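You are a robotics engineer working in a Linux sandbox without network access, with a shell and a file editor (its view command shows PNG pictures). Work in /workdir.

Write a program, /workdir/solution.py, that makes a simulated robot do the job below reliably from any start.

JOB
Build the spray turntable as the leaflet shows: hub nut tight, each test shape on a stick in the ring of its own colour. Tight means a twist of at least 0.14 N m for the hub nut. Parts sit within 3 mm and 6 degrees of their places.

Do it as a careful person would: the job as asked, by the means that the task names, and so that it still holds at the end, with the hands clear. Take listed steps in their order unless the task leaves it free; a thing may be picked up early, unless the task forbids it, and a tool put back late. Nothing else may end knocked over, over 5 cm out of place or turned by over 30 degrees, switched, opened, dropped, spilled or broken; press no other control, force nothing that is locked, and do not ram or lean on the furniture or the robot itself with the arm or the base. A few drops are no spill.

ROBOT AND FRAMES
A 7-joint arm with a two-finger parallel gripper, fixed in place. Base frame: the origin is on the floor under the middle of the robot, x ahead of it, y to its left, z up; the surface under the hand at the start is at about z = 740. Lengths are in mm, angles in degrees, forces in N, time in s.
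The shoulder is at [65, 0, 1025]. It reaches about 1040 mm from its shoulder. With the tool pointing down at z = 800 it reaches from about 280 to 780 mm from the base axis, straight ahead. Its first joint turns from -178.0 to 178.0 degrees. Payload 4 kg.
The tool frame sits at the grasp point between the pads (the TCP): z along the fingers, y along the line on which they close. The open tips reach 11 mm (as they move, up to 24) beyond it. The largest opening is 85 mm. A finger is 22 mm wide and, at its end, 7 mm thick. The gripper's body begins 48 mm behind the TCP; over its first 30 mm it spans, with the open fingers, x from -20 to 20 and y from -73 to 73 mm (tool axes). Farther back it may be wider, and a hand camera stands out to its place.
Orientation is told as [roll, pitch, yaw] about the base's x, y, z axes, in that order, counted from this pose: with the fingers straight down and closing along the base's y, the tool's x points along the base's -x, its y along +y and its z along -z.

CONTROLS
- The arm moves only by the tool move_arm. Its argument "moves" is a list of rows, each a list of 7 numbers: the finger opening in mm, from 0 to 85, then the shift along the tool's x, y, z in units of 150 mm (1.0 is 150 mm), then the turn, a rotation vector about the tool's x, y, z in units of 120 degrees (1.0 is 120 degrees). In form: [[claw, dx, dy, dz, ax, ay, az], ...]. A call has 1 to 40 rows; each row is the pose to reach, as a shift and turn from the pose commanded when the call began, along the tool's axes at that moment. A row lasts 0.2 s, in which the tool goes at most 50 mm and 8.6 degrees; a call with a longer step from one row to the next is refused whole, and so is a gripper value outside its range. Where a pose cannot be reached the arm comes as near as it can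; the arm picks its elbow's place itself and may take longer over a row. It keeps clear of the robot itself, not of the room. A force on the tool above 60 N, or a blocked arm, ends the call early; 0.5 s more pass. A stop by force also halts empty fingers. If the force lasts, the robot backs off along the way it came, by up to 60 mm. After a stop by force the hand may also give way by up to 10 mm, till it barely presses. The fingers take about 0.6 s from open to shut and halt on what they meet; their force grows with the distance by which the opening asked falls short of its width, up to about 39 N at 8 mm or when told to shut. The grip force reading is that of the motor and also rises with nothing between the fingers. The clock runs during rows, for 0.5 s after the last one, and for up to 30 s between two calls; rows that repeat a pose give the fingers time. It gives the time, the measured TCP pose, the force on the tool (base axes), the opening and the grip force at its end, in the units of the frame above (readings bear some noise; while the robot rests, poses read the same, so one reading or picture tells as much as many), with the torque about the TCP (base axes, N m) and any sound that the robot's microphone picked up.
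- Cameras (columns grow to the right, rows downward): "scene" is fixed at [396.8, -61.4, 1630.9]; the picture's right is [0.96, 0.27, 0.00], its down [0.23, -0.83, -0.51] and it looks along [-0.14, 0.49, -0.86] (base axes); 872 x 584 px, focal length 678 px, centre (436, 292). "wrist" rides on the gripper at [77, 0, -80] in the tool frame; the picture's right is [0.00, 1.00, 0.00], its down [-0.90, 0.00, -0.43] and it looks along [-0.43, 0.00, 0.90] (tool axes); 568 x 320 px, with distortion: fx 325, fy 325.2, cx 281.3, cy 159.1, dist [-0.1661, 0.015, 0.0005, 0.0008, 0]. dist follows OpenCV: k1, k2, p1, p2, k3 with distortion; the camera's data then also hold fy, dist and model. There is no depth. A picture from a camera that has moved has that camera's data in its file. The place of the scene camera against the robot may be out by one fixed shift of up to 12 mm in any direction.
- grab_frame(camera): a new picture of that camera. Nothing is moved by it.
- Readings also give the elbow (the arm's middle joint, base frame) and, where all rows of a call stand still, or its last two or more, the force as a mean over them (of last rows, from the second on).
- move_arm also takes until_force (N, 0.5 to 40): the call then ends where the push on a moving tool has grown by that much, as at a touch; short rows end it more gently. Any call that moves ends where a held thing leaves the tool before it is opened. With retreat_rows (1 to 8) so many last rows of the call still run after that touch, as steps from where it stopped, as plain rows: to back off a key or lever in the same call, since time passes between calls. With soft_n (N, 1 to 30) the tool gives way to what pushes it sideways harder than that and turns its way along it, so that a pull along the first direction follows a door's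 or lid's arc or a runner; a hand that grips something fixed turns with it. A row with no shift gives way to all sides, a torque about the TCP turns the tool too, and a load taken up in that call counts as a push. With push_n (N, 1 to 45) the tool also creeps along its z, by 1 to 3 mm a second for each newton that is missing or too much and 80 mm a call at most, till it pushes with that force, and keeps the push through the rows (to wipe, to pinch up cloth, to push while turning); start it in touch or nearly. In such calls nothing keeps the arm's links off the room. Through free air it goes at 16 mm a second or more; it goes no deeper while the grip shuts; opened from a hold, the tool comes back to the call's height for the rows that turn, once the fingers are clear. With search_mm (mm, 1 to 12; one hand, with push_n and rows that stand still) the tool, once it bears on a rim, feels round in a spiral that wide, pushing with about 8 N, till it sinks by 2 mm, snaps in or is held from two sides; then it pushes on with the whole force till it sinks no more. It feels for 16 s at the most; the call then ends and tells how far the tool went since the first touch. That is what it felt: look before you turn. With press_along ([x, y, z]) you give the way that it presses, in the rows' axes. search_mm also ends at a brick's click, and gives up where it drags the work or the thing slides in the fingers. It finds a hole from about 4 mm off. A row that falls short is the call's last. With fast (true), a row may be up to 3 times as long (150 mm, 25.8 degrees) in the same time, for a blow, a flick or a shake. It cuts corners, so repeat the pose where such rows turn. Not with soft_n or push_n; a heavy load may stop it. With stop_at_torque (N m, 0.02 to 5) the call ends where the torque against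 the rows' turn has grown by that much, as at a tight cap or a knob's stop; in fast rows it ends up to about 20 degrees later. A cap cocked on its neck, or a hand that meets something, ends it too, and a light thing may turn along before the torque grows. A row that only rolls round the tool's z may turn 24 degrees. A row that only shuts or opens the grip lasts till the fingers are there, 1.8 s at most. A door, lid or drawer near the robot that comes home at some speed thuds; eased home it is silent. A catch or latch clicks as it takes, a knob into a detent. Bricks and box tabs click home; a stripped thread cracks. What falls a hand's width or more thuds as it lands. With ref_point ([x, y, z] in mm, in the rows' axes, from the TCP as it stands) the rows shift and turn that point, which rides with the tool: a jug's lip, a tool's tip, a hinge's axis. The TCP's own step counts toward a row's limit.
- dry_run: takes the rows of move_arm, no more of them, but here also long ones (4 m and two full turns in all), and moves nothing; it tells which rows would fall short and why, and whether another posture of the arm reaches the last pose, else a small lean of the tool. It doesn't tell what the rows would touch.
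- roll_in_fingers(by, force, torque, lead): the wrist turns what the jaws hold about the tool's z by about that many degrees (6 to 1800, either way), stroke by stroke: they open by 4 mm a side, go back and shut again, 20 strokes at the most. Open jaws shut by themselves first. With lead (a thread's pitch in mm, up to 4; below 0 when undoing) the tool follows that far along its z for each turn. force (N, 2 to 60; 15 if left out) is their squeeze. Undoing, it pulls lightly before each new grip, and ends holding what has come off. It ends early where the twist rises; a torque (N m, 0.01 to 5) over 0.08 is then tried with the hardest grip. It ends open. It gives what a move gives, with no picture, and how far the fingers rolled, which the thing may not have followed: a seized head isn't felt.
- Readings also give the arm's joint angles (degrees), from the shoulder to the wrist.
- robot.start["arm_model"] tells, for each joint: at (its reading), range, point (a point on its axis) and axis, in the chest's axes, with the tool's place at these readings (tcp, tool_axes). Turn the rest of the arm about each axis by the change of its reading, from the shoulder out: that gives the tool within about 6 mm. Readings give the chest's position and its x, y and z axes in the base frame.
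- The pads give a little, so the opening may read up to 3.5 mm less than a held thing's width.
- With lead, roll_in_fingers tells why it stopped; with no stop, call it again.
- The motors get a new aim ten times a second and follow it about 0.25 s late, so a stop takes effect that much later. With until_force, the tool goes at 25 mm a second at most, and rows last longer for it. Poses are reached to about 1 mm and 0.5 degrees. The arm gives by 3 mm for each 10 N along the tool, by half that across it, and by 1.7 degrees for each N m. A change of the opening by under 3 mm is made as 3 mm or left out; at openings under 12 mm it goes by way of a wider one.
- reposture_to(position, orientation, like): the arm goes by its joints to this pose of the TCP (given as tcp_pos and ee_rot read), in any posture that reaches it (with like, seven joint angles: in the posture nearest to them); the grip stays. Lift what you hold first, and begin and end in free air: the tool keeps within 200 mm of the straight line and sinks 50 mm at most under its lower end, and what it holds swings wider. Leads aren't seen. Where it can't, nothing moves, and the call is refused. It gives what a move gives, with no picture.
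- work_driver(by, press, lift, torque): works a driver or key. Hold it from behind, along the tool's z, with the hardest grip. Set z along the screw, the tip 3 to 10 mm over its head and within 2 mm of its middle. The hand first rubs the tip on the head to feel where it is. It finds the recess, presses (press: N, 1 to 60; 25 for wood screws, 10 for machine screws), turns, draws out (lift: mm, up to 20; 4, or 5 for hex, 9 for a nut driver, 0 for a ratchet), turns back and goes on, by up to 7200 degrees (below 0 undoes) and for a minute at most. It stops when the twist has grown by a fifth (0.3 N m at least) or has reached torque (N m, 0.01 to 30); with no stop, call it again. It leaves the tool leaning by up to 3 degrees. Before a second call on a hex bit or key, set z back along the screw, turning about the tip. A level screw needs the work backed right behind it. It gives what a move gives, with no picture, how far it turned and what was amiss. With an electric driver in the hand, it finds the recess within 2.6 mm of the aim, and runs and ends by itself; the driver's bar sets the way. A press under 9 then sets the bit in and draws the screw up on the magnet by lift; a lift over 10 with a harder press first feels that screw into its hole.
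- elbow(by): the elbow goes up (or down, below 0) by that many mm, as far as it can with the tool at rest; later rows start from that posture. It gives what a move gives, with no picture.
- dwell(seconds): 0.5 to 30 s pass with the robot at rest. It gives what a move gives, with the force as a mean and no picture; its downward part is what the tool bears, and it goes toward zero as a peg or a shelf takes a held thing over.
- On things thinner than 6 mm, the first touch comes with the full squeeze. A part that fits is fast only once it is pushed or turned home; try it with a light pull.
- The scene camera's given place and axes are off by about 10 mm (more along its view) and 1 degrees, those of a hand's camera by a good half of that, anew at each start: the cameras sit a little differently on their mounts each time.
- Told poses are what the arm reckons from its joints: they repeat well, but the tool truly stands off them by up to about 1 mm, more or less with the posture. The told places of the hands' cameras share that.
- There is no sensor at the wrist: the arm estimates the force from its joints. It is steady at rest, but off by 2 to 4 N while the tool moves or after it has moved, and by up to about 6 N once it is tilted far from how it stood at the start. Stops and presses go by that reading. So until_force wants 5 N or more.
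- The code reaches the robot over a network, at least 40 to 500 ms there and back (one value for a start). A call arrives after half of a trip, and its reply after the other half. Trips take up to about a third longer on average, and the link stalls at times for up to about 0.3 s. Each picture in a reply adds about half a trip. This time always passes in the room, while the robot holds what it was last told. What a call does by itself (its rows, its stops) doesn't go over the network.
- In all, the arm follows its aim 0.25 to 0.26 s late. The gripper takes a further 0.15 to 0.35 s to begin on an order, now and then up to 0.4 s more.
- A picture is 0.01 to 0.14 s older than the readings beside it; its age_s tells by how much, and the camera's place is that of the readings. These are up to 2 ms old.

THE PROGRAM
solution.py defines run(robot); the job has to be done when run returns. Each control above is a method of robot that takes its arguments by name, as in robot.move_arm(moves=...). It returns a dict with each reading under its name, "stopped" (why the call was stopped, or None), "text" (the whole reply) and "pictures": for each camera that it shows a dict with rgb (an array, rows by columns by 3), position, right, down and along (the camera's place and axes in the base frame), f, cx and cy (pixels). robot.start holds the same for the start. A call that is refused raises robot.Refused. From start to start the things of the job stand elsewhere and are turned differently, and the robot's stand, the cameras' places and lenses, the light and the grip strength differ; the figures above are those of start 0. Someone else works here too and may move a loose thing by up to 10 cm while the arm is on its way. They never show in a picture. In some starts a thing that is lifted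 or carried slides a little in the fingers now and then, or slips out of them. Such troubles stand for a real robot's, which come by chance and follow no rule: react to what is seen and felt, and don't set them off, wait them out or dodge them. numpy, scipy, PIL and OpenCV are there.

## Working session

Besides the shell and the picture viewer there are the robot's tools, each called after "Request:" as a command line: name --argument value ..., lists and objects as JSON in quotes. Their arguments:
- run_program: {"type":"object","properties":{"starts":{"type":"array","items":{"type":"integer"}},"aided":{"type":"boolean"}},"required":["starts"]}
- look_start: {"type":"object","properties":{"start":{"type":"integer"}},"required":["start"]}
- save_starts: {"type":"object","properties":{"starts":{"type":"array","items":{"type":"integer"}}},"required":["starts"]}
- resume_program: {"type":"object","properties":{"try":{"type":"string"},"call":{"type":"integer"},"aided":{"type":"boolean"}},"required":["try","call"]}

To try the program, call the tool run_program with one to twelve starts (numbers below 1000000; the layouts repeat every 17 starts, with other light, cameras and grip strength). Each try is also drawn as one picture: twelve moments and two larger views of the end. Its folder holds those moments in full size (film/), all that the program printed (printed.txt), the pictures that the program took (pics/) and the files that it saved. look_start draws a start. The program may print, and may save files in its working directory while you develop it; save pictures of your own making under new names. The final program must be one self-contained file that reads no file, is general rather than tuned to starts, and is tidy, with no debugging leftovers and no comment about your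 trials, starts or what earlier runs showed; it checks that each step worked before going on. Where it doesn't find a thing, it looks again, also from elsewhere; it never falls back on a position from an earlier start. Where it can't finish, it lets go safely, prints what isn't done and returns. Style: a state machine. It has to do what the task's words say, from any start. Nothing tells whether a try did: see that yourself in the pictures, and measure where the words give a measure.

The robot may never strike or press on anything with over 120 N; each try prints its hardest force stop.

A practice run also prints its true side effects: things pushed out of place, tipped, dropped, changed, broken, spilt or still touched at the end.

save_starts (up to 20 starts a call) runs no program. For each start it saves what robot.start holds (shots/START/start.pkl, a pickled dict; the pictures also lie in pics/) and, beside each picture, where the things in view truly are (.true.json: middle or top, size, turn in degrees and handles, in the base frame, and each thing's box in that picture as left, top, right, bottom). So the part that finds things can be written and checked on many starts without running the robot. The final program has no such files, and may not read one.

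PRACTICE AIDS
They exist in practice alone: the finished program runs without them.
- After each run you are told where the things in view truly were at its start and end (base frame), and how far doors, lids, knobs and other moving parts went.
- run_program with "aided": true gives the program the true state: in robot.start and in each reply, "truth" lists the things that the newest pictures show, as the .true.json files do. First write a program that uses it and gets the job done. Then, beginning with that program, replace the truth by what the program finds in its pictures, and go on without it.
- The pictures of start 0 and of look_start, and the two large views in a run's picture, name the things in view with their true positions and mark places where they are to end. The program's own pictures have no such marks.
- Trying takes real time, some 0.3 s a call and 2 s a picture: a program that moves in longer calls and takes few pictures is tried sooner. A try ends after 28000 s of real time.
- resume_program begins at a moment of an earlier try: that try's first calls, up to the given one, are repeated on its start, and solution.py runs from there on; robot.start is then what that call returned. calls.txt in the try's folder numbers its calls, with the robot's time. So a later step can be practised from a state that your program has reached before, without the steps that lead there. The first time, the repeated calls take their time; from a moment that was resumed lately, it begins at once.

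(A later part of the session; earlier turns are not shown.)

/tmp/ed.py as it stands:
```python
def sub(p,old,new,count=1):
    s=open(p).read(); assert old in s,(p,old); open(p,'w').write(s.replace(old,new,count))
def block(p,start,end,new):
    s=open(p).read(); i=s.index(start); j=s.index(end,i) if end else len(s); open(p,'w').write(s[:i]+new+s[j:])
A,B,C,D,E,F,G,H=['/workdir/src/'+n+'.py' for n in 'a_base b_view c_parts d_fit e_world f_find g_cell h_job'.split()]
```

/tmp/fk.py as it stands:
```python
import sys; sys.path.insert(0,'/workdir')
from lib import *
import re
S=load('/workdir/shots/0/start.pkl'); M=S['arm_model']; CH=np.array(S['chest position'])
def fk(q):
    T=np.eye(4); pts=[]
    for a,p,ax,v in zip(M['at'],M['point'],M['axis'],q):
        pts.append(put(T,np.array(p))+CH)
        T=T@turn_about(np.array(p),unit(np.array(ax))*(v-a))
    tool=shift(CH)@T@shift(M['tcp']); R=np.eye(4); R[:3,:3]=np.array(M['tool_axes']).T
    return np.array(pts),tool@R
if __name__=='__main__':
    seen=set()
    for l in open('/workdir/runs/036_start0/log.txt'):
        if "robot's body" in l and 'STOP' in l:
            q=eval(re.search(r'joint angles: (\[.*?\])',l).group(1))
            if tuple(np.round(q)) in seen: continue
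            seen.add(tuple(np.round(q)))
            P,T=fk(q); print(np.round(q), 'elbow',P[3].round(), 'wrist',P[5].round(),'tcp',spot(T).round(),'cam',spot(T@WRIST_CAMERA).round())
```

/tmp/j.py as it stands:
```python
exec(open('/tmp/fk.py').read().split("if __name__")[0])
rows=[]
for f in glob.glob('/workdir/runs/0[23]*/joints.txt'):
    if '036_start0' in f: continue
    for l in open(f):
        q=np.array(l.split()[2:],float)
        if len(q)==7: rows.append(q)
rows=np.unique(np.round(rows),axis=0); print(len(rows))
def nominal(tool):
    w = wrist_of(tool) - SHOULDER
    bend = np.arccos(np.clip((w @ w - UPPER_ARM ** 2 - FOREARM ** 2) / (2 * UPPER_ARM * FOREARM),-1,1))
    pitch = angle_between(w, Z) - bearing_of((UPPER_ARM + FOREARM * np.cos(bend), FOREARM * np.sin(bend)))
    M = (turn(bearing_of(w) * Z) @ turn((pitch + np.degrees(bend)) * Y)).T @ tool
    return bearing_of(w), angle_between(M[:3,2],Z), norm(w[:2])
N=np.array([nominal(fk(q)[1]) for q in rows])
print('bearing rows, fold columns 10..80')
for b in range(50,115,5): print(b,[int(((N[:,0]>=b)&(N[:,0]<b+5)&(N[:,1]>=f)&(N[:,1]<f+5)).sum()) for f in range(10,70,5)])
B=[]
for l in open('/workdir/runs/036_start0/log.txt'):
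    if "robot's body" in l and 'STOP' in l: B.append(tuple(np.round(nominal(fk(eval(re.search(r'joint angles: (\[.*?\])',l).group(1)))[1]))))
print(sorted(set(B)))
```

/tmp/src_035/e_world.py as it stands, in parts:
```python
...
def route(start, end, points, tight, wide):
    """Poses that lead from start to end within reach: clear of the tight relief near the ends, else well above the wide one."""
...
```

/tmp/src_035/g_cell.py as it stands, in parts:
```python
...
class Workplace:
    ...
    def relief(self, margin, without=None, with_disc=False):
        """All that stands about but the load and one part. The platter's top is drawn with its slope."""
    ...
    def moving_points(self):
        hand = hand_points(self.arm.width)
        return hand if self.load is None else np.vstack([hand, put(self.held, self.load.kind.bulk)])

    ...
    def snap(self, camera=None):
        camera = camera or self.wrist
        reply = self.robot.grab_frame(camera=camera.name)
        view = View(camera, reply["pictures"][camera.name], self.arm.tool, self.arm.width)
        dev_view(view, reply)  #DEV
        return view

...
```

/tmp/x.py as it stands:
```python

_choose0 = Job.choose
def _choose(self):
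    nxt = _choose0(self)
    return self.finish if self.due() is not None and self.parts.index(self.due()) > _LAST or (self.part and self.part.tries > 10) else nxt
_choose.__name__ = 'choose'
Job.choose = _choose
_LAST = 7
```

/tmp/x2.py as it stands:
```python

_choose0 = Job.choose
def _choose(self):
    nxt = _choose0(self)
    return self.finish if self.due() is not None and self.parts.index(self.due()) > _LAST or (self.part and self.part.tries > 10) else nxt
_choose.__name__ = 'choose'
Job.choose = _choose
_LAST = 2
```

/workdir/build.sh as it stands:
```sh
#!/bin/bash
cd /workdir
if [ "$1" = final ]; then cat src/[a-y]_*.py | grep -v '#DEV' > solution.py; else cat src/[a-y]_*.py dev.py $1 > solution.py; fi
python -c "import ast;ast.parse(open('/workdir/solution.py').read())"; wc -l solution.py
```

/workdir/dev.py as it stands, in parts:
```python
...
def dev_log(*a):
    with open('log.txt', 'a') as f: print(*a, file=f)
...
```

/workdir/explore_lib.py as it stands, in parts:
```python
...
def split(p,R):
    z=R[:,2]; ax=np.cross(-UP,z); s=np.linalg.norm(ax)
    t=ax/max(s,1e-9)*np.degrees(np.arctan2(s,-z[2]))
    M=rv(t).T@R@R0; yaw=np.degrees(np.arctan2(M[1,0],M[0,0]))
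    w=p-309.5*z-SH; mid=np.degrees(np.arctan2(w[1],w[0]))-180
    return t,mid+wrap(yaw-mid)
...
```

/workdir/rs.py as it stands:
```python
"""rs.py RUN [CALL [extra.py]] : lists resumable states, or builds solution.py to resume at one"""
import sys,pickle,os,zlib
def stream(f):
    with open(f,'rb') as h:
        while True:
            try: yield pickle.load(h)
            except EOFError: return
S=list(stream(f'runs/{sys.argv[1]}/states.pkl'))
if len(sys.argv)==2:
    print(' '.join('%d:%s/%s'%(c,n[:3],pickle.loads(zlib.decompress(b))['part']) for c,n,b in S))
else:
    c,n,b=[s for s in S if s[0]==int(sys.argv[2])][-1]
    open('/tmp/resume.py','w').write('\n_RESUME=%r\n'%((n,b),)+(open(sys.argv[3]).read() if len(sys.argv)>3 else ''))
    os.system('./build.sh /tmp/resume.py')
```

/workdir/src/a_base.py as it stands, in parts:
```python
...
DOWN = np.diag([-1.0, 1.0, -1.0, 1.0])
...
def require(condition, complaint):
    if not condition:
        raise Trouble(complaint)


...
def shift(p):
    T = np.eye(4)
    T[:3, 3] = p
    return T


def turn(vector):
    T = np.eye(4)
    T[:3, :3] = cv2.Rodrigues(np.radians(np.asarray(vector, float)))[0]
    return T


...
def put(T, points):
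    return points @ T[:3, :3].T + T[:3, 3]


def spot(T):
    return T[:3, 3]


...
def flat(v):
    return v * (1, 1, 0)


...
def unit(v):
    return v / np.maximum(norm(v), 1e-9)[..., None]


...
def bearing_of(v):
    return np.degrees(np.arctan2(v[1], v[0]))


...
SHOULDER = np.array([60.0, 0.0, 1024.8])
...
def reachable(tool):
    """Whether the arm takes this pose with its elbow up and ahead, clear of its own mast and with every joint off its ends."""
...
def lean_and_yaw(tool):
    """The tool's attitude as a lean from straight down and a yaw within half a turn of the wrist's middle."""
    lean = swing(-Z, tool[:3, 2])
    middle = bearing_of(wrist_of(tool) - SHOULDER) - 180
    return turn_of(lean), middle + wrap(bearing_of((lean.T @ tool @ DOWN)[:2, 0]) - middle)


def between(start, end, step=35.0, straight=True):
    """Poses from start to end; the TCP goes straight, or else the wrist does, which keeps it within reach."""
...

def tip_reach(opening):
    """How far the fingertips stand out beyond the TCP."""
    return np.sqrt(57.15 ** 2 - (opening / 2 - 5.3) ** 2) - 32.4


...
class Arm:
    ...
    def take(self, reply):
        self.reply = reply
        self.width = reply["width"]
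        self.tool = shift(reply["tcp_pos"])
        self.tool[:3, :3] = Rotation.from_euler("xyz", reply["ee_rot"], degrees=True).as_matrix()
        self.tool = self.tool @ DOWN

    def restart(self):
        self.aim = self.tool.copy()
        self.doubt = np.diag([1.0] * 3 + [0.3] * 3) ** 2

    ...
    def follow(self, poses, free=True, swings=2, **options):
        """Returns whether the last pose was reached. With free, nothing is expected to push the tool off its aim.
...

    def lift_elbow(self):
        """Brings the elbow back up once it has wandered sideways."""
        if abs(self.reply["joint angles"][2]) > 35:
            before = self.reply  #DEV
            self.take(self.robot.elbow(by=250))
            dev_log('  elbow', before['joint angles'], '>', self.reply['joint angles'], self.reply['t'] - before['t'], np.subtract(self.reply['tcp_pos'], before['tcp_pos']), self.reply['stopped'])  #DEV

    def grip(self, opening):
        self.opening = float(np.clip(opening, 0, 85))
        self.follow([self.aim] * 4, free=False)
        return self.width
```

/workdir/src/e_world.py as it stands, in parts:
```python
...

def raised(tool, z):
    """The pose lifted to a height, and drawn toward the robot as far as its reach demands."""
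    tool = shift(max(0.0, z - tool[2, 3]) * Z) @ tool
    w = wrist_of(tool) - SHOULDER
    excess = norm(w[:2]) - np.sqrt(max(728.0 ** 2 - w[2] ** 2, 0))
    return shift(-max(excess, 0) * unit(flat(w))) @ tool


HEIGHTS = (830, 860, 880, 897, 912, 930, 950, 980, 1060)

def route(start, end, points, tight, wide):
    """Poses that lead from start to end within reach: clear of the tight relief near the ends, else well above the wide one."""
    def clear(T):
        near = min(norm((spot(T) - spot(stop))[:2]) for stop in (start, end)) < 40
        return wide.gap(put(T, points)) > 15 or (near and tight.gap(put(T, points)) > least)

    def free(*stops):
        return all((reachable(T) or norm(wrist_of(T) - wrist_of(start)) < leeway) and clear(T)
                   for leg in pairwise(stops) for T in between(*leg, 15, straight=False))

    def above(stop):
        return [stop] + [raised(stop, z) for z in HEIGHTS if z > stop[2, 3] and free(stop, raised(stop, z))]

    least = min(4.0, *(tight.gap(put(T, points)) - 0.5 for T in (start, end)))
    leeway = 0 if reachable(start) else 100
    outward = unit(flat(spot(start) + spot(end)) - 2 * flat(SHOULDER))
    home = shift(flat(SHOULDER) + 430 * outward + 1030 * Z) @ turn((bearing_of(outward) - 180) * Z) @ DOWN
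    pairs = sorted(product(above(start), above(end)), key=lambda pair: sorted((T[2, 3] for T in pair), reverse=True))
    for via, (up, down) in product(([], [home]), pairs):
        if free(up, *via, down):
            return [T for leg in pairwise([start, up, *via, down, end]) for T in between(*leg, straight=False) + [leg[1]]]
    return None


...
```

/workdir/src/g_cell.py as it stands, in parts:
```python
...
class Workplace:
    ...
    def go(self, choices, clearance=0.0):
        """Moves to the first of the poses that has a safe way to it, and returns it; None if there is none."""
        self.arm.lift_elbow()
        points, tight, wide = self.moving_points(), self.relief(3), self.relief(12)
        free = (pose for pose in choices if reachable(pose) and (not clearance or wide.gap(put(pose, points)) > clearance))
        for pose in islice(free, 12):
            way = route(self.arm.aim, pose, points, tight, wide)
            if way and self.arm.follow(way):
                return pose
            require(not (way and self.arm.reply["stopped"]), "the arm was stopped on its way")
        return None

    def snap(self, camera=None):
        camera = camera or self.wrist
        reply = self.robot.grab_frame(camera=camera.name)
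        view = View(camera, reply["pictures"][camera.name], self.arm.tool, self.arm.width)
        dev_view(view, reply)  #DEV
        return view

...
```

```bash
cd /workdir; grep -n "TROUBLE\|DROP" runs/036_start4/log.txt | head -40; n=$(grep -n "no way" runs/036_start4/log.txt | head -1 | cut -d: -f1); sed -n "$((n-22)),$((n+50))p" runs/036_start4/log.txt | cut -c1-200
```

```text
59:  DROP at row 4 of 14 [528.5, 496.4, 843.0]
61:TROUBLE the arm was stopped on its way
175:TROUBLE there is no way to it
329:TROUBLE the camera cannot get near
444:TROUBLE there is no way to it
564:TROUBLE there is no way to it
703:TROUBLE there is no way to it
797:TROUBLE there is no way to it
929:  DROP at row 19 of 26 [656.3, 256.2, 932.0]
931:TROUBLE the arm was stopped on its way
1065:TROUBLE there is no way to its place
1196:TROUBLE there is no way to it
1312:TROUBLE the camera cannot get near
1433:TROUBLE the camera cannot get near
1516:TROUBLE the camera cannot get near
1628:TROUBLE the camera cannot get near
1748:TROUBLE the camera cannot get near
1831:TROUBLE the camera cannot get near
1943:TROUBLE the camera cannot get near
2063:TROUBLE the camera cannot get near
2147:TROUBLE the camera cannot get near
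  STOP None ['joint angles: [4.3, 50.9, -13.9, 60.9, -175.1, -63.8, -175.3]', 'out of reach, approached as far as the arm can: row 3 (row 3: joint 5, 7 at its end (1 is at the shoulder); short by 2.0 
  STOP None ['joint angles: [4.3, 50.9, -13.9, 60.9, -175.1, -63.8, -175.3]', 'out of reach, approached as far as the arm can: row 3 (row 3: joint 5, 7 at its end (1 is at the shoulder); short by 3.0 
  STOP None ['joint angles: [1.9, 52.6, -15.6, 58.5, -176.5, -65.9, -174.7]', 'out of reach, approached as far as the arm can: row 4 (row 4: joint 5, 7 at its end (1 is at the shoulder); short by 3.0 
  STOP None ['joint angles: [1.9, 52.6, -15.6, 58.4, -176.5, -65.9, -174.6]', 'out of reach, approached as far as the arm can: row 3 (row 3: joint 5, 7 at its end (1 is at the shoulder); short by 3.0 
  STOP None ['joint angles: [-0.8, 51.9, -18.1, 62.4, -176.5, -61.4, -174.4]', 'out of reach, approached as far as the arm can: row 4 (row 4: joint 5, 7 at its end (1 is at the shoulder); short by 5.0
  STOP None ['joint angles: [2.4, 42.7, -14.0, 82.3, -174.9, -39.9, -175.6]', 'out of reach, approached as far as the arm can: row 18 (row 18: joint 5, 7 at its end (1 is at the shoulder); short by 1.
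  STOP None ['joint angles: [2.3, 42.7, -14.0, 82.2, -174.9, -40.0, -175.6]', 'out of reach, approached as far as the arm can: row 3 (row 3: joint 5, 7 at its end (1 is at the shoulder); short by 2.0 
  STOP None ['joint angles: [2.3, 42.7, -14.0, 82.2, -174.8, -40.0, -175.6]', 'out of reach, approached as far as the arm can: row 3 (row 3: joint 5, 7 at its end (1 is at the shoulder); short by 1.0 
  STOP None ['joint angles: [2.3, 42.7, -14.0, 82.2, -174.8, -40.0, -175.6]', 'out of reach, approached as far as the arm can: row 3 (row 3: joint 5, 7 at its end (1 is at the shoulder); short by 2.0 
  STOP None ['joint angles: [2.3, 42.7, -14.0, 82.2, -174.8, -40.0, -175.6]', 'out of reach, approached as far as the arm can: row 3 (row 3: joint 5, 7 at its end (1 is at the shoulder); short by 2.0 
  STOP None ['joint angles: [0.3, 44.8, -15.5, 78.2, -176.5, -44.5, -174.4]', 'out of reach, approached as far as the arm can: row 4 (row 4: joint 5, 7 at its end (1 is at the shoulder); short by 4.0 
  STOP None ['joint angles: [-11.6, 46.2, -26.9, 86.1, -176.5, -32.9, -174.6]', 'out of reach, approached as far as the arm can: row 6 (row 6: joint 5, 7 at its end (1 is at the shoulder); short by 2.
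  STOP None ['joint angles: [-11.6, 46.3, -26.9, 86.0, -176.5, -33.0, -174.5]', 'out of reach, approached as far as the arm can: row 3 (row 3: joint 5, 7 at its end (1 is at the shoulder); short by 3.
  STOP None ['joint angles: [-11.8, 46.3, -26.9, 86.0, -176.5, -33.1, -174.4]', 'out of reach, approached as far as the arm can: row 3 (row 3: joint 5, 7 at its end (1 is at the shoulder); short by 4.
  STOP None ['joint angles: [-12.4, 46.6, -27.6, 85.8, -176.5, -33.3, -174.2]', 'out of reach, approached as far as the arm can: row 3 (row 3: joint 5, 7 at its end (1 is at the shoulder); short by 4.
  STOP None ['joint angles: [-12.4, 46.6, -27.4, 85.9, -176.5, -33.1, -174.7]', 'out of reach, approached as far as the arm can: row 3 (row 3: joint 5, 7 at its end (1 is at the shoulder); short by 4.
  measure stick for the green ring [689.1 162.5 785.5] tilt 0.1 yaw -92.0 0.84 0.79 0.72 err [ 1.1 -0.5  0.5] tilt 0 yaw -90.0
[882] PLAN_STEP stick for the green ring  (view 66)
  plan seat w 12 lean 0 > 2 hold [0.  0.  3.1]
[882] PICK stick for the green ring  (view 66)
  elbow [-35.6, 84.0, -75.5, 55.7, -156.0, -70.1, -141.3] > [-33.0, 77.1, -57.9, 55.8, -175.5, -67.9, -131.0] 1.6000000000000227 [ 0.1 -0.1 -0.4] None
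  STOP None ['joint angles: [3.5, 55.5, -15.9, 53.8, -175.2, -70.1, -175.5]', 'out of reach, approached as far as the arm can: row 19 (row 19: joint 5, 7 at its end (1 is at the shoulder); short by 6.
TROUBLE there is no way to it
[891] RECOVER stick for the green ring  (view 66)
[894] SEARCH stick for the green ring  (view 66)
  STOP None ['joint angles: [3.4, 53.8, -16.5, 52.7, -175.1, -72.4, -175.3]', 'out of reach, approached as far as the arm can: row 3 (row 3: joint 5, 7 at its end (1 is at the shoulder); short by 18.0
  STOP None ['joint angles: [3.6, 53.4, -16.6, 53.6, -175.1, -71.4, -175.6]', 'out of reach, approached as far as the arm can: row 3 (row 3: joint 5, 7 at its end (1 is at the shoulder); short by 17.0
  STOP None ['joint angles: [3.5, 53.2, -17.1, 53.9, -175.3, -70.9, -175.3]', 'out of reach, approached as far as the arm can: row 3 (row 3: joint 5, 7 at its end (1 is at the shoulder); short by 20.0
  STOP None ['joint angles: [3.6, 52.9, -17.3, 54.7, -175.3, -70.2, -175.1]', 'out of reach, approached as far as the arm can: row 3 (row 3: joint 5, 7 at its end (1 is at the shoulder); short by 17.0
  STOP None ['joint angles: [3.9, 52.9, -17.3, 54.5, -175.3, -70.2, -175.4]', 'out of reach, approached as far as the arm can: row 3 (row 3: joint 5, 7 at its end (1 is at the shoulder); short by 24.0
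  STOP None ['joint angles: [4.0, 52.5, -17.4, 55.6, -175.3, -69.1, -175.6]', 'out of reach, approached as far as the arm can: row 3 (row 3: joint 5, 7 at its end (1 is at the shoulder); short by 16.0
  STOP None ['joint angles: [4.1, 52.2, -17.6, 56.1, -175.2, -68.5, -175.3]', 'out of reach, approached as far as the arm can: row 3 (row 3: joint 5, 7 at its end (1 is at the shoulder); short by 23.0
  STOP None ['joint angles: [3.8, 51.9, -18.0, 57.1, -175.6, -67.3, -175.2]', 'out of reach, approached as far as the arm can: row 3 (row 3: joint 5, 7 at its end (1 is at the shoulder); short by 15.0
  STOP None ['joint angles: [3.8, 51.5, -18.1, 57.7, -175.6, -66.6, -175.3]', 'out of reach, approached as far as the arm can: row 3 (row 3: joint 5, 7 at its end (1 is at the shoulder); short by 24.0
  STOP None ['joint angles: [3.6, 51.6, -18.3, 57.7, -175.9, -66.6, -175.2]', 'out of reach, approached as far as the arm can: row 3 (row 3: joint 5, 7 at its end (1 is at the shoulder); short by 24.0
  STOP None ['joint angles: [3.6, 51.4, -18.6, 58.2, -175.8, -65.9, -174.9]', 'out of reach, approached as far as the arm can: row 3 (row 3: joint 5, 7 at its end (1 is at the shoulder); short by 22.0
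  STOP None ['joint angles: [3.8, 51.3, -18.6, 58.2, -175.8, -65.9, -175.1]', 'out of reach, approached as far as the arm can: row 3 (row 3: joint 5, 7 at its end (1 is at the shoulder); short by 16.0
  STOP None ['joint angles: [3.8, 51.0, -18.7, 58.8, -175.8, -65.2, -175.2]', 'out of reach, approached as far as the arm can: row 3 (row 3: joint 5, 7 at its end (1 is at the shoulder); short by 16.0
  STOP None ['joint angles: [4.0, 50.9, -18.7, 58.8, -175.8, -65.2, -175.4]', 'out of reach, approached as far as the arm can: row 3 (row 3: joint 5, 7 at its end (1 is at the shoulder); short by 16.0
  STOP None ['joint angles: [4.1, 50.6, -18.9, 59.1, -175.8, -64.8, -175.1]', 'out of reach, approached as far as the arm can: row 3 (row 3: joint 5, 7 at its end (1 is at the shoulder); short by 15.0
  STOP None ['joint angles: [4.6, 50.6, -18.7, 58.9, -175.4, -65.0, -175.2]', 'out of reach, approached as far as the arm can: row 3 (row 3: joint 5, 7 at its end (1 is at the shoulder); short by 14.0
  STOP None ['joint angles: [4.6, 50.1, -18.8, 59.7, -175.4, -64.1, -175.3]', 'out of reach, approached as far as the arm can: row 3 (row 3: joint 5, 7 at its end (1 is at the shoulder); short by 15.0
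  STOP None ['joint angles: [4.8, 50.0, -18.9, 59.7, -175.4, -64.3, -175.5]', 'out of reach, approached as far as the arm can: row 3 (row 3: joint 5, 7 at its end (1 is at the shoulder); short by 16.0
  STOP None ['joint angles: [4.9, 49.7, -18.9, 60.2, -175.4, -63.5, -175.6]', 'out of reach, approached as far as the arm can: row 3 (row 3: joint 5, 7 at its end (1 is at the shoulder); short by 17.0
  STOP None ['joint angles: [5.1, 49.6, -19.1, 60.1, -175.3, -63.8, -175.4]', 'out of reach, approached as far as the arm can: row 3 (row 3: joint 5, 7 at its end (1 is at the shoulder); short by 14.0
  STOP None ['joint angles: [5.4, 49.1, -18.9, 61.0, -175.0, -62.8, -175.8]', 'out of reach, approached as far as the arm can: row 3 (row 3: joint 5, 7 at its end (1 is at the shoulder); short by 14.0
  STOP None ['joint angles: [5.4, 49.1, -18.9, 61.0, -175.0, -62.8, -175.8]', 'out of reach, approached as far as the arm can: row 3 (row 3: joint 5, 7 at its end (1 is at the shoulder); short by 19.0
  STOP None ['joint angles: [5.4, 49.1, -18.9, 61.0, -175.0, -62.8, -175.8]', 'out of reach, approached as far as the arm can: row 3 (row 3: joint 5, 7 at its end (1 is at the shoulder); short by 23.0
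  STOP None ['joint angles: [5.0, 48.5, -19.1, 61.9, -175.1, -62.0, -175.6]', 'out of reach, approached as far as the arm can: row 3 (row 3: joint 5, 7 at its end (1 is at the shoulder); short by 9.0 
  STOP None ['joint angles: [5.0, 48.2, -19.1, 62.0, -175.1, -62.2, -175.6]', 'out of reach, approached as far as the arm can: row 3 (row 3: joint 5, 7 at its end (1 is at the shoulder); short by 11.0
  STOP None ['joint angles: [5.2, 47.7, -18.9, 62.7, -174.8, -61.4, -175.9]', 'out of reach, approached as far as the arm can: row 3 (row 3: joint 5, 7 at its end (1 is at the shoulder); short by 11.0
  STOP None ['joint angles: [5.1, 47.5, -19.0, 62.9, -174.8, -61.5, -175.9]', 'out of reach, approached as far as the arm can: row 3 (row 3: joint 5, 7 at its end (1 is at the shoulder); short by 12.0
  STOP None ['joint angles: [5.1, 47.4, -19.0, 62.8, -174.8, -61.7, -175.9]', 'out of reach, approached as far as the arm can: row 3 (row 3: joint 5, 7 at its end (1 is at the shoulder); short by 11.0
  STOP None ['joint angles: [5.2, 46.8, -19.0, 63.7, -174.5, -60.9, -175.7]', 'out of reach, approached as far as the arm can: row 3 (row 3: joint 5, 7 at its end (1 is at the shoulder); short by 9.0 
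  STOP None ['joint angles: [5.2, 46.8, -19.0, 63.6, -174.5, -61.1, -175.7]', 'out of reach, approached as far as the arm can: row 3 (row 3: joint 5, 7 at its end (1 is at the shoulder); short by 10.0
  STOP None ['joint angles: [4.8, 46.1, -19.2, 64.8, -174.5, -60.0, -175.6]', 'out of reach, approached as far as the arm can: row 3 (row 3: joint 5, 7 at its end (1 is at the shoulder); short by 11.0
  STOP None ['joint angles: [4.9, 46.0, -19.2, 64.6, -174.6, -60.3, -175.6]', 'out of reach, approached as far as the arm can: row 3 (row 3: joint 5, 7 at its end (1 is at the shoulder); short by 12.0
  STOP None ['joint angles: [5.0, 45.6, -19.1, 64.9, -174.3, -60.0, -175.7]', 'out of reach, approached as far as the arm can: row 3 (row 3: joint 5, 7 at its end (1 is at the shoulder); short by 11.0
  STOP None ['joint angles: [5.0, 45.6, -19.1, 64.8, -174.4, -60.1, -175.7]', 'out of reach, approached as far as the arm can: row 3 (row 3: joint 5, 7 at its end (1 is at the shoulder); short by 11.0
  STOP None ['joint angles: [5.4, 45.3, -18.9, 65.1, -174.0, -60.0, -176.1]', 'out of reach, approached as far as the arm can: row 3 (row 3: joint 5, 7 at its end (1 is at the shoulder); short by 8.0 
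  STOP None ['joint angles: [5.2, 43.5, -17.1, 67.5, -175.4, -58.5, -175.1]', 'out of reach, approached as far as the arm can: row 3 (row 3: joint 5, 7 at its end (1 is at the shoulder); short by 9.0 
  STOP None ['joint angles: [4.6, 42.1, -16.8, 69.1, -175.3, -57.7, -175.4]', 'out of reach, approached as far as the arm can: row 3 (row 3: joint 5, 7 at its end (1 is at the shoulder); short by 9.0 
  STOP None ['joint angles: [3.8, 40.8, -16.7, 71.0, -175.2, -56.5, -175.3]', 'out of reach, approached as far as the arm can: row 3 (row 3: joint 5, 7 at its end (1 is at the shoulder); short by 9.0 
  STOP None ['joint angles: [2.8, 39.5, -16.5, 72.1, -175.2, -56.1, -175.4]', 'out of reach, approached as far as the arm can: row 3 (row 3: joint 5, 7 at its end (1 is at the shoulder); short by 10.0
  STOP None ['joint angles: [2.5, 38.3, -16.1, 73.1, -174.9, -55.7, -175.7]', 'out of reach, approached as far as the arm can: row 3 (row 3: joint 5, 7 at its end (1 is at the shoulder); short by 8.0 
  STOP None ['joint angles: [1.9, 37.2, -16.1, 74.4, -174.8, -55.1, -175.7]', 'out of reach, approached as far as the arm can: row 3 (row 3: joint 5, 7 at its end (1 is at the shoulder); short by 7.0 
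  STOP None ['joint angles: [1.3, 36.0, -15.9, 76.1, -174.7, -54.1, -175.8]', 'out of reach, approached as far as the arm can: row 3 (row 3: joint 5, 7 at its end (1 is at the shoulder); short by 7.0 
  STOP None ['joint angles: [0.2, 34.3, -15.9, 78.9, -174.9, -51.7, -175.7]', 'out of reach, approached as far as the arm can: row 3 (row 3: joint 5, 7 at its end (1 is at the shoulder); short by 8.0 
  STOP None ['joint angles: [-1.2, 33.1, -15.9, 80.0, -175.3, -51.3, -175.3]', 'out of reach, approached as far as the arm can: row 3 (row 3: joint 5, 7 at its end (1 is at the shoulder); short by 10.
  STOP None ['joint angles: [-1.5, 32.9, -15.8, 79.7, -175.4, -51.7, -175.3]', 'out of reach, approached as far as the arm can: row 3 (row 3: joint 5, 7 at its end (1 is at the shoulder); short by 19.
  STOP None ['joint angles: [-1.6, 32.7, -15.7, 79.6, -175.1, -52.0, -175.2]', 'out of reach, approached as far as the arm can: row 3 (row 3: joint 5, 7 at its end (1 is at the shoulder); short by 8.0
  STOP None ['joint angles: [-1.1, 32.2, -15.2, 80.1, -174.7, -51.7, -176.0]', 'out of reach, approached as far as the arm can: row 3 (row 3: joint 5, 7 at its end (1 is at the shoulder); short by 6.0
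  STOP None ['joint angles: [-1.7, 31.0, -15.4, 81.2, -174.8, -52.2, -175.7]', 'out of reach, approached as far as the arm can: row 3 (row 3: joint 5, 7 at its end (1 is at the shoulder); short by 19.
```

```bash
cd /workdir; cat tsearch.py | head -40; cat tpush.py | head -30; cat drops.py; cat sv.py
```

```text
"""tsearch.py RUN.. : repeats the recorded searches offline and compares with the truth"""
from stickset import *
exec(open('/workdir/dev.py').read().split('_run = run')[0])
import lib
for _n in('dev_log','dev_stock','dev_plan','dev_measure'): setattr(lib,_n,lambda *a:None)
class Rb:
    start=dict(tcp_pos=[300,300,1000],ee_rot=[0,0,0],width=85)
def jobs(run,only=None):
    R=stream(f'/workdir/runs/{run}/views.pkl'); S=[b for c,n,b in stream(f'/workdir/runs/{run}/states.pkl') if n=='search']; last=None; count=0
    for (name,idx),blob in zip(searches(run),S):
        d=pickle.loads(zlib.decompress(blob))
        if len(d['parts'])<13: break
        count=count+1 if name==last else 0; last=name
        if (only is None and count>1) or (only is not None and idx[0] not in only): continue
        job=Job(Rb()); dev_unpack(job,blob)
        V=[View(job.wrist,dict(R[i]['pic'],rgb=cv2.imdecode(R[i]['png'],1)),R[i]['tool'],R[i]['width']) for i in idx]
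        truth={(t['name'],tuple(t['centre'])):t for i in idx for t in R[i]['truth']}
        yield name,idx,job,V,list(truth.values())
def report(job,truth):
    out=[]
    for p in job.parts:
        if p.done: continue
        if p.pose is None: out.append('MISSING '+p.name); continue
        name=_NAMES.get(p.name,'holding stick' if p.kind is STICK else 'test shape')
        t=min([t for t in truth if t['name']==name],key=lambda t:norm(p.middle()-t['centre'])); d=norm(p.middle()-t['centre']); dt=abs(tilt_of(p.pose)-t['tilt'])
        if p.kind in(WASHER,BEARING): dt=min(dt,180-dt)
        if d>5 or dt>12: out.append('WRONG %s %.0f mm tilt %.0f/%d'%(p.name,d,tilt_of(p.pose),t['tilt']))
    return out
if __name__=='__main__':
  for run in sys.argv[1:]:
    for name,idx,job,V,truth in jobs(run):
        t0=time.time()
        job.board = fit(BOARD, V, job.board, (30, 30, 0, 0, 0, 4), (30, 15, 8, 4, 3)); job.find_carrier(V); job.take_stock(V)
        print(run,idx[0],name,report(job,truth),'%.0fs'%(time.time()-t0),flush=True)
from tsearch import *
def push(job,part):
    t0=time.time(); p=plan_push(part.kind, part.pose, job.relief(6, part), job.relief(3, part), job.relief(2))
    if not p: return None,'%.0fs'%(time.time()-t0)
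    H=put(p[1],hand_points(p[0])); low=H[H[:,2]<H[:,2].min()+0.5].mean(0)
    return (p[0],low-part.middle(), spot(p[2])-spot(p[1]), lean_and_yaw(p[1])[0]),'%.0fs'%(time.time()-t0)
S=stream('/workdir/runs/031_start6/states.pkl')
blob=[b for c,n,b in S if c==301][0]
job=Job(Rb()); dev_unpack(job,blob)
print(push(job,job.part))
S=stream('/workdir/runs/031_start14/states.pkl')
blob=[b for c,n,b in S if n=='search'][1]
job=Job(Rb()); dev_unpack(job,blob); part=job.part=job.sticks['yellow']; f=spot(job.foot.pose)+6*Z
for cen,yaw in [((300.5,468.3,752),60)]+[(f+r*heading(a,90),a+90+off) for a in (0,-60,-120,180,90) for r,off in ((76.5,0),(83,23),(83,157),(97,0))]:
    part.pose=shift(cen)@turn((yaw)*Z)@turn(90*Y)@shift(-STICK.middle)
    print(cen-f,yaw,'grasp' if job.plan_step()==job.pick else ('push',push(job,part)),flush=True)

def _DROPS(job, state):
    if 'rng' not in _D:
        _D['rng'] = np.random.default_rng(int(abs(job.robot.start['tcp_pos'][0] * 10)) + _SEED)
        _D['todo'] = {job.parts[k].name for k in _WHICH(_D['rng'])}; dev_log('will drop', _D['todo'])
    if state == 'carry' and job.part.name in _D['todo'] and job.seating:
        _D['todo'].remove(job.part.name); _D['drop'] = True
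    if state == 'choose': job.troubles = 0
_SEED = 1
_WHICH = lambda r: [r.integers(0, 4), *r.choice(range(4, 8), 2, replace=False), *r.choice(range(8, 12), 2, replace=False)]
"""sv.py run i j k.. : shows views with the outlines fitted in them"""
from lib import *
import os
run=sys.argv[1]; idx=[]
for a in sys.argv[2:]:
    idx+=list(range(int(a.split('-')[0]),int(a.split('-')[-1])+1))
V=runviews(run,idx); F=stream(f'runs/{run}/fits.pkl') if os.path.exists(f'runs/{run}/fits.pkl') else []; ims=[]
for i in idx:
    v=V[i]; im=np.clip(v.rgb,0,255).astype(np.uint8).copy()
    for what,name,ii,T in F:
        if i in ii and what!='held':
            for ch,pts,px,n in outline(v,T,KINDS[name],5):
                for p in np.int32(np.round(px)): cv2.circle(im,tuple(p),1,(255,0,255),-1)
    cv2.putText(im,str(i),(5,22),0,0.7,(255,255,0),2); ims.append(im)
mont('v/a.png',ims,min(len(ims),2 if len(ims)<5 else 3),1 if len(ims)<5 else 0.75)
```

```bash
cd /workdir; awk '$8<0{print NR; exit}' runs/036_start4/joints.txt | { read n; sed -n "$((n-8)),$((n+6))p" runs/036_start4/joints.txt; }; for f in runs/0[23]*/joints.txt; do awk -v f=$f '$8<8{c++} ($7>120||$7<-120){d++} END{if(c||d)print f,c,d,NR}' $f; done
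```

```text
133 move_arm 16.9 13.1 -23.4 101.7 28.0 49.0 -54.1
135 move_arm 47.4 39.2 -22.1 61.3 38.4 72.8 -72.2
137 move_arm 66.0 52.1 -14.3 44.0 44.8 66.1 -91.6
139 move_arm -31.0 75.7 -76.5 62.2 23.7 64.5 -6.4
141 elbow -12.8 56.2 -14.9 63.3 -40.2 70.0 30.2
142 move_arm -45.7 69.6 -45.2 96.1 -43.9 49.3 131.0
144 elbow -25.9 59.0 -10.5 96.8 -70.5 73.0 148.0
145 move_arm 61.9 17.2 19.2 113.2 12.9 28.9 12.5
146 move_arm 109.6 40.2 64.7 126.1 43.6 -4.6 -7.8
148 elbow 98.9 32.1 45.8 125.7 -72.8 -11.7 111.7
149 move_arm 80.5 55.9 21.1 64.2 -144.9 -68.0 152.9
151 move_arm 40.6 61.3 -28.7 49.4 -148.9 -69.6 165.9
153 move_arm 24.7 60.2 -40.8 61.3 -152.0 -57.6 75.6
155 elbow 32.8 55.6 -19.3 61.7 -174.8 -54.5 88.4
156 move_arm 16.0 80.6 -91.3 77.3 -86.5 -79.3 175.7
runs/030_start1/joints.txt 5  677
runs/030_start7/joints.txt 6  588
runs/031_start1/joints.txt 6  439
runs/031_start2/joints.txt 2  321
runs/036_start12/joints.txt 2  532
runs/036_start3/joints.txt 394 197 1036
runs/036_start4/joints.txt 2245 2093 2328
```

```bash
cd /workdir; for r in 036_start3 030_start1 030_start7 031_start1 031_start2 036_start12; do echo $r; awk '$8<8{print NR; exit}' runs/$r/joints.txt | { read n; sed -n "$((n-2)),$((n+3))p" runs/$r/joints.txt; }; done; python - <<'E'
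exec(open('/tmp/j.py').read().split("rows=[]")[0])
exec('def nominal'+open('/tmp/j.py').read().split("def nominal")[1].split('N=np')[0])
for q in ([61.9,17.2,19.2,113.2,12.9,28.9,12.5],[109.6,40.2,64.7,126.1,43.6,-4.6,-7.8],[80.5,55.9,21.1,64.2,-144.9,-68.0,152.9]): print(nominal(fk(q)[1]), spot(fk(q)[1]), lean_and_yaw(fk(q)[1]))
E
```

```text
036_start3
292 move_arm -29.5 62.3 -58.6 129.1 -95.4 16.0 133.3
294 elbow 0.2 43.2 -12.5 130.2 -95.6 56.0 126.2
295 move_arm 37.8 36.6 -72.9 123.2 -95.0 -60.4 133.4
296 move_arm 59.0 40.1 -62.4 130.8 -79.4 -73.7 124.9
298 elbow 84.2 25.5 -23.5 131.6 -80.6 -47.9 120.2
299 move_arm 96.0 51.5 -18.2 74.4 -116.9 -81.8 132.8
030_start1
720 move_arm 74.4 55.8 -20.5 91.7 72.3 61.5 -159.8
721 move_arm 73.9 53.1 -21.2 91.6 70.5 62.7 -157.1
722 move_arm 11.5 73.9 -58.9 124.9 -10.8 5.2 -135.0
724 move_arm 11.6 75.6 -58.0 124.4 -10.2 4.7 -133.9
725 move_arm 11.6 75.6 -58.0 124.4 -10.2 4.7 -133.9
726 move_arm 11.6 75.6 -58.0 124.4 -10.2 4.7 -133.9
030_start7
321 move_arm 26.4 70.3 -49.9 62.6 27.4 53.8 63.5
322 move_arm 26.4 68.3 -50.5 61.9 26.5 56.2 63.2
323 move_arm 35.2 40.6 -27.2 121.5 24.3 2.8 17.6
325 move_arm 36.6 42.0 -25.2 121.7 24.5 0.7 17.7
326 move_arm 36.6 42.0 -25.2 121.7 24.5 0.7 17.7
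327 move_arm 36.6 42.0 -25.2 121.7 24.5 0.7 17.7
031_start1
500 move_arm 91.4 57.9 4.3 67.8 -23.5 62.4 -57.2
501 move_arm 91.5 55.8 4.5 67.1 -23.0 65.2 -58.3
502 move_arm 65.9 51.4 -31.8 107.6 9.4 -0.3 36.7
504 move_arm 66.2 52.9 -31.2 107.6 9.8 -1.8 36.9
505 move_arm 66.2 52.9 -31.2 107.6 9.8 -1.8 36.9
506 move_arm 66.2 52.9 -31.2 107.6 9.8 -1.8 36.9
031_start2
129 move_arm 42.0 44.9 12.1 80.6 -15.1 67.6 -28.3
130 move_arm 79.0 35.9 30.6 121.1 14.8 12.8 -25.1
132 move_arm 73.8 42.1 27.9 120.0 14.3 6.7 -24.4
133 move_arm 74.0 42.2 28.0 119.8 14.1 7.0 -24.7
134 move_arm 74.2 38.2 28.2 119.4 14.6 11.2 -23.7
135 move_arm 30.8 51.2 5.4 59.2 -4.5 69.2 8.6
036_start12
393 move_arm 70.8 55.5 12.6 26.2 12.6 87.6 -63.8
395 move_arm -27.4 57.6 -34.9 68.5 -23.3 62.9 23.0
397 move_arm -65.5 74.7 -72.1 126.0 -29.0 -3.0 68.5
399 elbow -57.8 59.2 -53.3 126.1 82.4 -21.2 -48.1
400 move_arm 9.0 35.3 -62.9 119.1 83.0 60.7 -80.0
401 move_arm 49.2 52.8 -42.6 126.6 104.4 94.7 -116.3
(np.float64(46.88361167056873), np.float64(30.90603590883734), np.float64(365.0514829801706)) [435.87 302.37 946.23] (array([  6.86, -24.16,   0.  ]), np.float64(-112.77453799071932))
(np.float64(65.53667166443304), np.float64(34.20656266350839), np.float64(339.07927094069265)) [418.63 374.34 917.54] (array([ 13.67, -45.41,   0.  ]), np.float64(-79.55274545158923))
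(np.float64(71.01972393715988), np.float64(75.30942766973284), np.float64(620.7066730665616)) [477.43 491.58 914.66] (array([-20.07, -45.36,   0.  ]), np.float64(-123.76784258742418))
```

```bash
cd /workdir; python - <<'E'
exec(open('/tmp/ed.py').read())
block(A,"    def lift_elbow(self","    def grip(self",'''    def sort_joints(self):
        """Brings the elbow back up once it has wandered sideways and, high above the work, the wrist once it has flipped over."""
        if abs(self.reply["joint angles"][2]) > 35:
            before = self.reply  #DEV
            self.take(self.robot.elbow(by=250))
            dev_log('  elbow', before['joint angles'], '>', self.reply['joint angles'], self.reply['t'] - before['t'], np.subtract(self.reply['tcp_pos'], before['tcp_pos']), self.reply['stopped'])  #DEV
        if self.reply["joint angles"][5] < -10:
            self.follow(between(self.aim, raised(self.aim, 1060), straight=False))
            for bearing, z in product((np.clip(bearing_of(spot(self.aim) - SHOULDER), -10, 70), 30), (1060, 1150)):
                try:
                    self.take(self.robot.reposture_to(position=spot(home(bearing, z)).tolist(), orientation=[0, 0, float(bearing) - 180],
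                                                      like=[float(bearing), 20, 0, 90, 0, 70, 0]))
                    dev_log('  REPOSTURE', self.reply['joint angles'], self.reply['stopped'])  #DEV
                    return self.restart()
                except self.robot.Refused as refusal:
                    print(f"The wrist stays flipped: {refusal}")

''')
old=open(E).read(); i=old.index("def raised("); j=old.index("HEIGHTS = (")
raised=old[i:j]; open(E,'w').write(old[:i]+old[j:])
sub(A,"def tip_reach(",raised+'''def home(bearing, z):
    """An easy pose high above the work."""
    return shift(flat(SHOULDER)) @ turn(bearing * Z) @ shift((430, 0, z)) @ turn(180 * Z) @ DOWN


def tip_reach(''')
sub(E,'''    outward = unit(flat(spot(start) + spot(end)) - 2 * flat(SHOULDER))
    home = shift(flat(SHOULDER) + 430 * outward + 1030 * Z) @ turn((bearing_of(outward) - 180) * Z) @ DOWN
''','''    midway = home(bearing_of(spot(start) + spot(end) - 2 * SHOULDER), 1030)
''')
sub(E,"product(([], [home]), pairs)","product(([], [midway]), pairs)")
block(G,"        self.arm.lift_elbow()\n","    def snap(",'''        points, tight, wide = self.moving_points(), self.relief(3), self.relief(12)
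        free = (pose for pose in choices if reachable(pose) and (not clearance or wide.gap(put(pose, points)) > clearance))
        for pose in islice(free, 12):
            for _ in range(2):
                self.arm.sort_joints()
                way = route(self.arm.aim, pose, points, tight, wide)
                if way is None:
                    break
                if self.arm.follow(way):
                    return pose
                require(not self.arm.reply["stopped"], "the arm was stopped on its way")
        return None

''')
E
python rs.py 036_start4 | head -c 600; sed 's/_LAST = 7/_LAST = 4/' /tmp/x.py > /tmp/x2.py
```

```text
34:cho/None 47:car/0 49:ins/0 63:cho/0 77:car/1 79:ins/1 104:cho/1 117:car/2 121:sea/2 150:cho/2 166:car/2 169:ins/2 189:cho/2 208:car/3 211:ins/3 258:cho/3 289:sea/4 398:cho/4 429:car/4 432:ins/4 458:sea/4 534:cho/4 557:cho/4 586:sea/5 689:cho/5 715:sea/5 835:cho/5 863:sea/5 943:cho/5 968:sea/5 1075:cho/5 1106:car/5 1111:sea/5 1220:cho/5 1251:car/5 1260:sea/5 1370:cho/5 1398:sea/5 1505:cho/5 1522:sea/5 1631:cho/5 1649:sea/5 1725:cho/5 1742:sea/5 1845:cho/5 1862:sea/5 1971:cho/5 1988:sea/5 2064:cho/5 2081:sea/5 2184:cho/5 2201:sea/5 2310:cho/5 2327:sea/5 2404:cho/5 2421:sea/5 2524:cho/5
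```

```bash
cd /workdir; sed 's/_LAST = 7/_LAST = 2/' /tmp/x.py > /tmp/x2.py; python rs.py 036_start4 150 /tmp/x2.py
```

```text
1869 solution.py
```

Request:
resume_program --try "036_start4" --call 150 --aided true

```text
start 4: the program ran to its end; ended at 475 s after 34 calls; force stops 0; side effects: none; picture: runs/040_start4/film.png
truly, at the start (base frame, mm): thrust bearing middle [470.0, 644.0, 752.0], turned 109.0 degrees; platter middle [665.0, 723.0, 764.0], turned 88.0 degrees; washer middle [480.0, 585.0, 755.0], turned -90.0 degrees; holding stick middle [688.0, 163.0, 785.0], turned -90.0 degrees; test shape middle [627.0, -23.0, 763.0], turned 38.0 degrees; holding stick middle [688.0, 108.0, 785.0], turned -90.0 degrees; test shape middle [588.0, 81.0, 763.0], turned -174.0 degrees; holding stick middle [688.0, 53.0, 785.0], turned -90.0 degrees; test shape middle [629.0, 174.0, 763.0], turned -64.0 degrees; holding stick middle [688.0, -2.0, 785.0], turned -90.0 degrees; test shape middle [766.0, 78.0, 763.0], turned 26.0 degrees; hub nut middle [552.0, 485.0, 754.0], turned -110.0 degrees; turntable foot middle [608.0, 350.0, 786.0], turned -90.0 degrees; turntable board middle [598.0, 350.0, 750.0], turned -90.0 degrees
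truly, at the end (base frame, mm): platter middle [608.0, 350.0, 793.0], turned 45.0 degrees; washer middle [609.0, 350.0, 814.0], turned -51.0 degrees; holding stick middle [688.0, 163.0, 785.0], turned -90.0 degrees; test shape middle [627.0, -23.0, 763.0], turned 38.0 degrees; holding stick middle [688.0, 108.0, 785.0], turned -90.0 degrees; test shape middle [588.0, 81.0, 763.0], turned -174.0 degrees; holding stick middle [688.0, 53.0, 785.0], turned -90.0 degrees; test shape middle [629.0, 174.0, 763.0], turned -64.0 degrees; holding stick middle [688.0, -2.0, 785.0], turned -90.0 degrees; test shape middle [766.0, 78.0, 763.0], turned 26.0 degrees; hub nut middle [552.0, 485.0, 754.0], turned -110.0 degrees; turntable foot middle [608.0, 350.0, 786.0], turned -90.0 degrees; turntable board middle [598.0, 350.0, 750.0], turned -90.0 degrees; turntable leaflet middle [952.0, 262.0, 873.0], turned -95.0 degrees
Not done: hub nut, stick for the green ring, stick for the blue ring, stick for the red ring, stick for the yellow ring, green shape, blue shape, red shape, yellow shape
```

```bash
cd /workdir; cut -c1-260 runs/040_start4/log.txt | head -30; head -12 runs/040_start4/joints.txt
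```

```text
[386] CHOOSE washer  (view 0)
[386] EXAMINE washer  (view 0)
  REPOSTURE [50.4, 16.6, 1.4, 84.1, -0.6, 79.2, 0.8] None
  measure washer [518.3 517.6 748. ] tilt 0.5 yaw 0.1 0.82 0.84 0.96 err [ 1.3 -0.4  1. ] tilt 0 yaw -98.0
[420] PLAN_STEP washer  (view 3)
  plan seat w 31 lean 0 > 0 hold [0.  0.  0.4]
[420] PICK washer  (view 3)
  measure washer [518.3 517.5 747.9] tilt 0.2 yaw 0.2 0.81 0.87 0.93 0.82 err [ 1.3 -0.5  0.9] tilt 0 yaw -98.0
  width 31.6
[438] CARRY washer  (view 4)
  hand sag -0.6 ag 0.62>0.81 w 31.6 err [ 0.  -0.1 -0.2] tilt 0 yaw -53.0 mine 0
  carrier 0.96 189
[441] INSERT washer  (view 5)
  insert [0. 0. 0.] left 0.0 [0.9, -1.9, -0.3] [-0.1  0.  -0.2]
[445] RELEASE washer  (view 5)
[451] INSPECT washer  (view 5)
  measure platter [608.7 349.9 793.5] tilt 2.3 yaw 44.7 0.98 0.98 0.96 err [ 0.7 -0.1  0.5] tilt 2 yaw 45.0
  measure washer [609.2 349.6 814.1] tilt 2.2 yaw 0.4 0.89 0.85 0.79 err [ 0.2 -0.4  0.1] tilt 3 yaw -51.0
  seat washer True [ 0.5 -0.3  0.3] [1.3 1.8 0.4]
[470] CHOOSE washer  (view 8)
[470] FINISH hub nut  (view 8)
real 289 s
1 move_arm 77.5 47.7 16.6 51.8 -142.5 -83.4 165.0
2 reposture_to 50.4 16.6 1.4 84.1 -0.6 79.2 0.8
3 move_arm 50.8 58.5 0.9 49.8 3.4 66.5 -1.6
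5 move_arm 46.3 54.1 11.3 62.2 -25.1 57.6 -74.1
7 move_arm 39.9 48.4 -14.7 79.0 17.4 35.4 38.0
8 move_arm 38.6 47.6 -21.3 84.1 36.4 32.7 70.8
10 move_arm 38.6 47.6 -21.3 83.9 36.4 32.8 70.9
11 move_arm 50.7 62.9 6.1 44.5 -5.4 70.5 -43.0
12 move_arm 50.8 66.4 9.1 36.6 -8.7 77.6 -59.8
14 move_arm 50.8 69.0 8.9 39.1 -8.8 72.5 -59.6
15 move_arm 50.9 69.0 8.9 38.9 -8.8 72.6 -59.6
16 move_arm 50.8 67.3 9.0 37.8 -8.6 75.4 -59.7
```

```bash
cd /workdir; grep -n "TROUBLE\|DROP\|plan \|PLAN_STEP\|measure blue" runs/036_start3/log.txt | tail -50 | head -24 | cut -c1-200; grep -n "TROUBLE\|DROP\|plan \|PLAN_STEP\|measure stick" runs/036_start11/log.txt | tail -45| head -12 | cut -c1-200;  grep -n "TROUBLE\|DROP\|plan \|PLAN_STEP\|measure stick" runs/036_start12/log.txt | tail -48| head -12 | cut -c1-200
```

```text
412:[2189] PLAN_STEP blue shape  (view 220)
413:  plan seat w 34 lean 0 > 2 hold [0. 0. 0.]
415:  measure blue shape [334.5 358.2 762.9] tilt 1.0 yaw -117.3 0.88 0.94 0.80 0.74 err [-0.5  0.2 -0.1] tilt 0 yaw -117.0
418:  DROP at row 14 of 18 [325.0, 597.5, 929.5]
420:TROUBLE the arm was stopped on its way
433:  measure blue shape [370.3 552.4 807.2] tilt 1.7 yaw -121.8 0.95 0.86 0.92 err [ 0.3 -0.6 -0.8] tilt 2 yaw -121.0
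434:[2337] PLAN_STEP blue shape  (view 239)
436:TROUBLE no grasp or push reaches it
449:  measure blue shape [370.6 552.1 807. ] tilt 2.1 yaw -120.5 0.95 0.60 0.92 err [ 0.6 -0.9 -1. ] tilt 2 yaw -121.0
450:[2506] PLAN_STEP blue shape  (view 257)
452:TROUBLE no grasp or push reaches it
466:  measure blue shape [370.5 552.4 807.1] tilt 2.2 yaw -121.7 0.96 0.92 0.93 err [ 0.5 -0.6 -0.9] tilt 2 yaw -121.0
467:[2668] PLAN_STEP blue shape  (view 275)
469:TROUBLE no grasp or push reaches it
498:  measure blue shape [370.4 552.4 807.3] tilt 1.4 yaw -121.5 0.97 0.64 0.97 err [ 0.4 -0.6 -0.7] tilt 2 yaw -121.0
499:[2861] PLAN_STEP blue shape  (view 293)
501:TROUBLE no grasp or push reaches it
541:  measure blue shape [370.5 551.9 806.7] tilt 2.4 yaw -120.9 0.94 0.88 0.95 err [ 0.5 -1.1 -1.3] tilt 2 yaw -121.0
542:[3073] PLAN_STEP blue shape  (view 311)
544:TROUBLE no grasp or push reaches it
564:  measure blue shape [371.  552.2 806.7] tilt 2.6 yaw -121.1 0.92 0.75 0.80 err [ 1.  -0.8 -1.3] tilt 2 yaw -121.0
565:[3244] PLAN_STEP blue shape  (view 329)
567:TROUBLE no grasp or push reaches it
581:  measure blue shape [370.4 552.5 807.1] tilt 2.3 yaw -121.7 0.95 0.91 0.90 err [ 0.4 -0.5 -0.9] tilt 2 yaw -121.0
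132:  measure stick for the green ring [634.6 173.6 751.7] tilt 89.8 yaw 50.0 0.77 0.76 0.74 err [ 0.6 -0.4 -0.3] tilt 90 yaw 50.0
133:[948] PLAN_STEP stick for the green ring  (view 87)
135:TROUBLE no grasp or push reaches it
143:  measure stick for the green ring [634.1 173.9 751.7] tilt 89.2 yaw 39.4 0.75 0.76 0.75 err [ 0.1 -0.1 -0.3] tilt 90 yaw 50.0
144:[1086] PLAN_STEP stick for the green ring  (view 102)
146:TROUBLE no grasp or push reaches it
154:  measure stick for the green ring [634.2 173.8 751.9] tilt 89.6 yaw 49.6 0.74 0.70 0.88 err [ 0.2 -0.2 -0.1] tilt 90 yaw 50.0
155:[1222] PLAN_STEP stick for the green ring  (view 117)
157:TROUBLE no grasp or push reaches it
164:  measure stick for the green ring [634.4 174.  751.2] tilt 90.2 yaw -132.6 0.76 0.79 0.74 err [ 0.4 -0.  -0.8] tilt 90 yaw 50.0
165:[1346] PLAN_STEP stick for the green ring  (view 132)
167:TROUBLE no grasp or push reaches it
138:TROUBLE the arm was stopped on its way
148:  measure stick for the blue ring [687.7  56.9 785.4] tilt 0.2 yaw -89.3 0.76 0.84 0.77 err [-0.3 -1.1  0.4] tilt 0 yaw -111.0
149:[970] PLAN_STEP stick for the blue ring  (view 86)
150:  plan seat w 12 lean 0 > 2 hold [ 0. -0. -0.]
152:  measure stick for the blue ring [687.6  57.  785.4] tilt 0.1 yaw -89.1 0.76 0.84 0.77 0.74 err [-0.4 -1.   0.4] tilt 0 yaw -111.0
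156:TROUBLE the arm was stopped on its way
166:  measure stick for the blue ring [555.5  39.3 752.3] tilt 89.7 yaw -5.6 0.72 0.78 0.88 err [-0.5 -0.7  0.3] tilt 90 yaw -2.0
167:[1125] PLAN_STEP stick for the blue ring  (view 102)
169:TROUBLE no grasp or push reaches it
180:  measure stick for the blue ring [555.6  39.7 752.4] tilt 89.0 yaw -87.1 0.76 0.73 0.86 err [-0.4 -0.3  0.4] tilt 90 yaw -2.0
181:[1265] PLAN_STEP stick for the blue ring  (view 117)
183:TROUBLE no grasp or push reaches it
```

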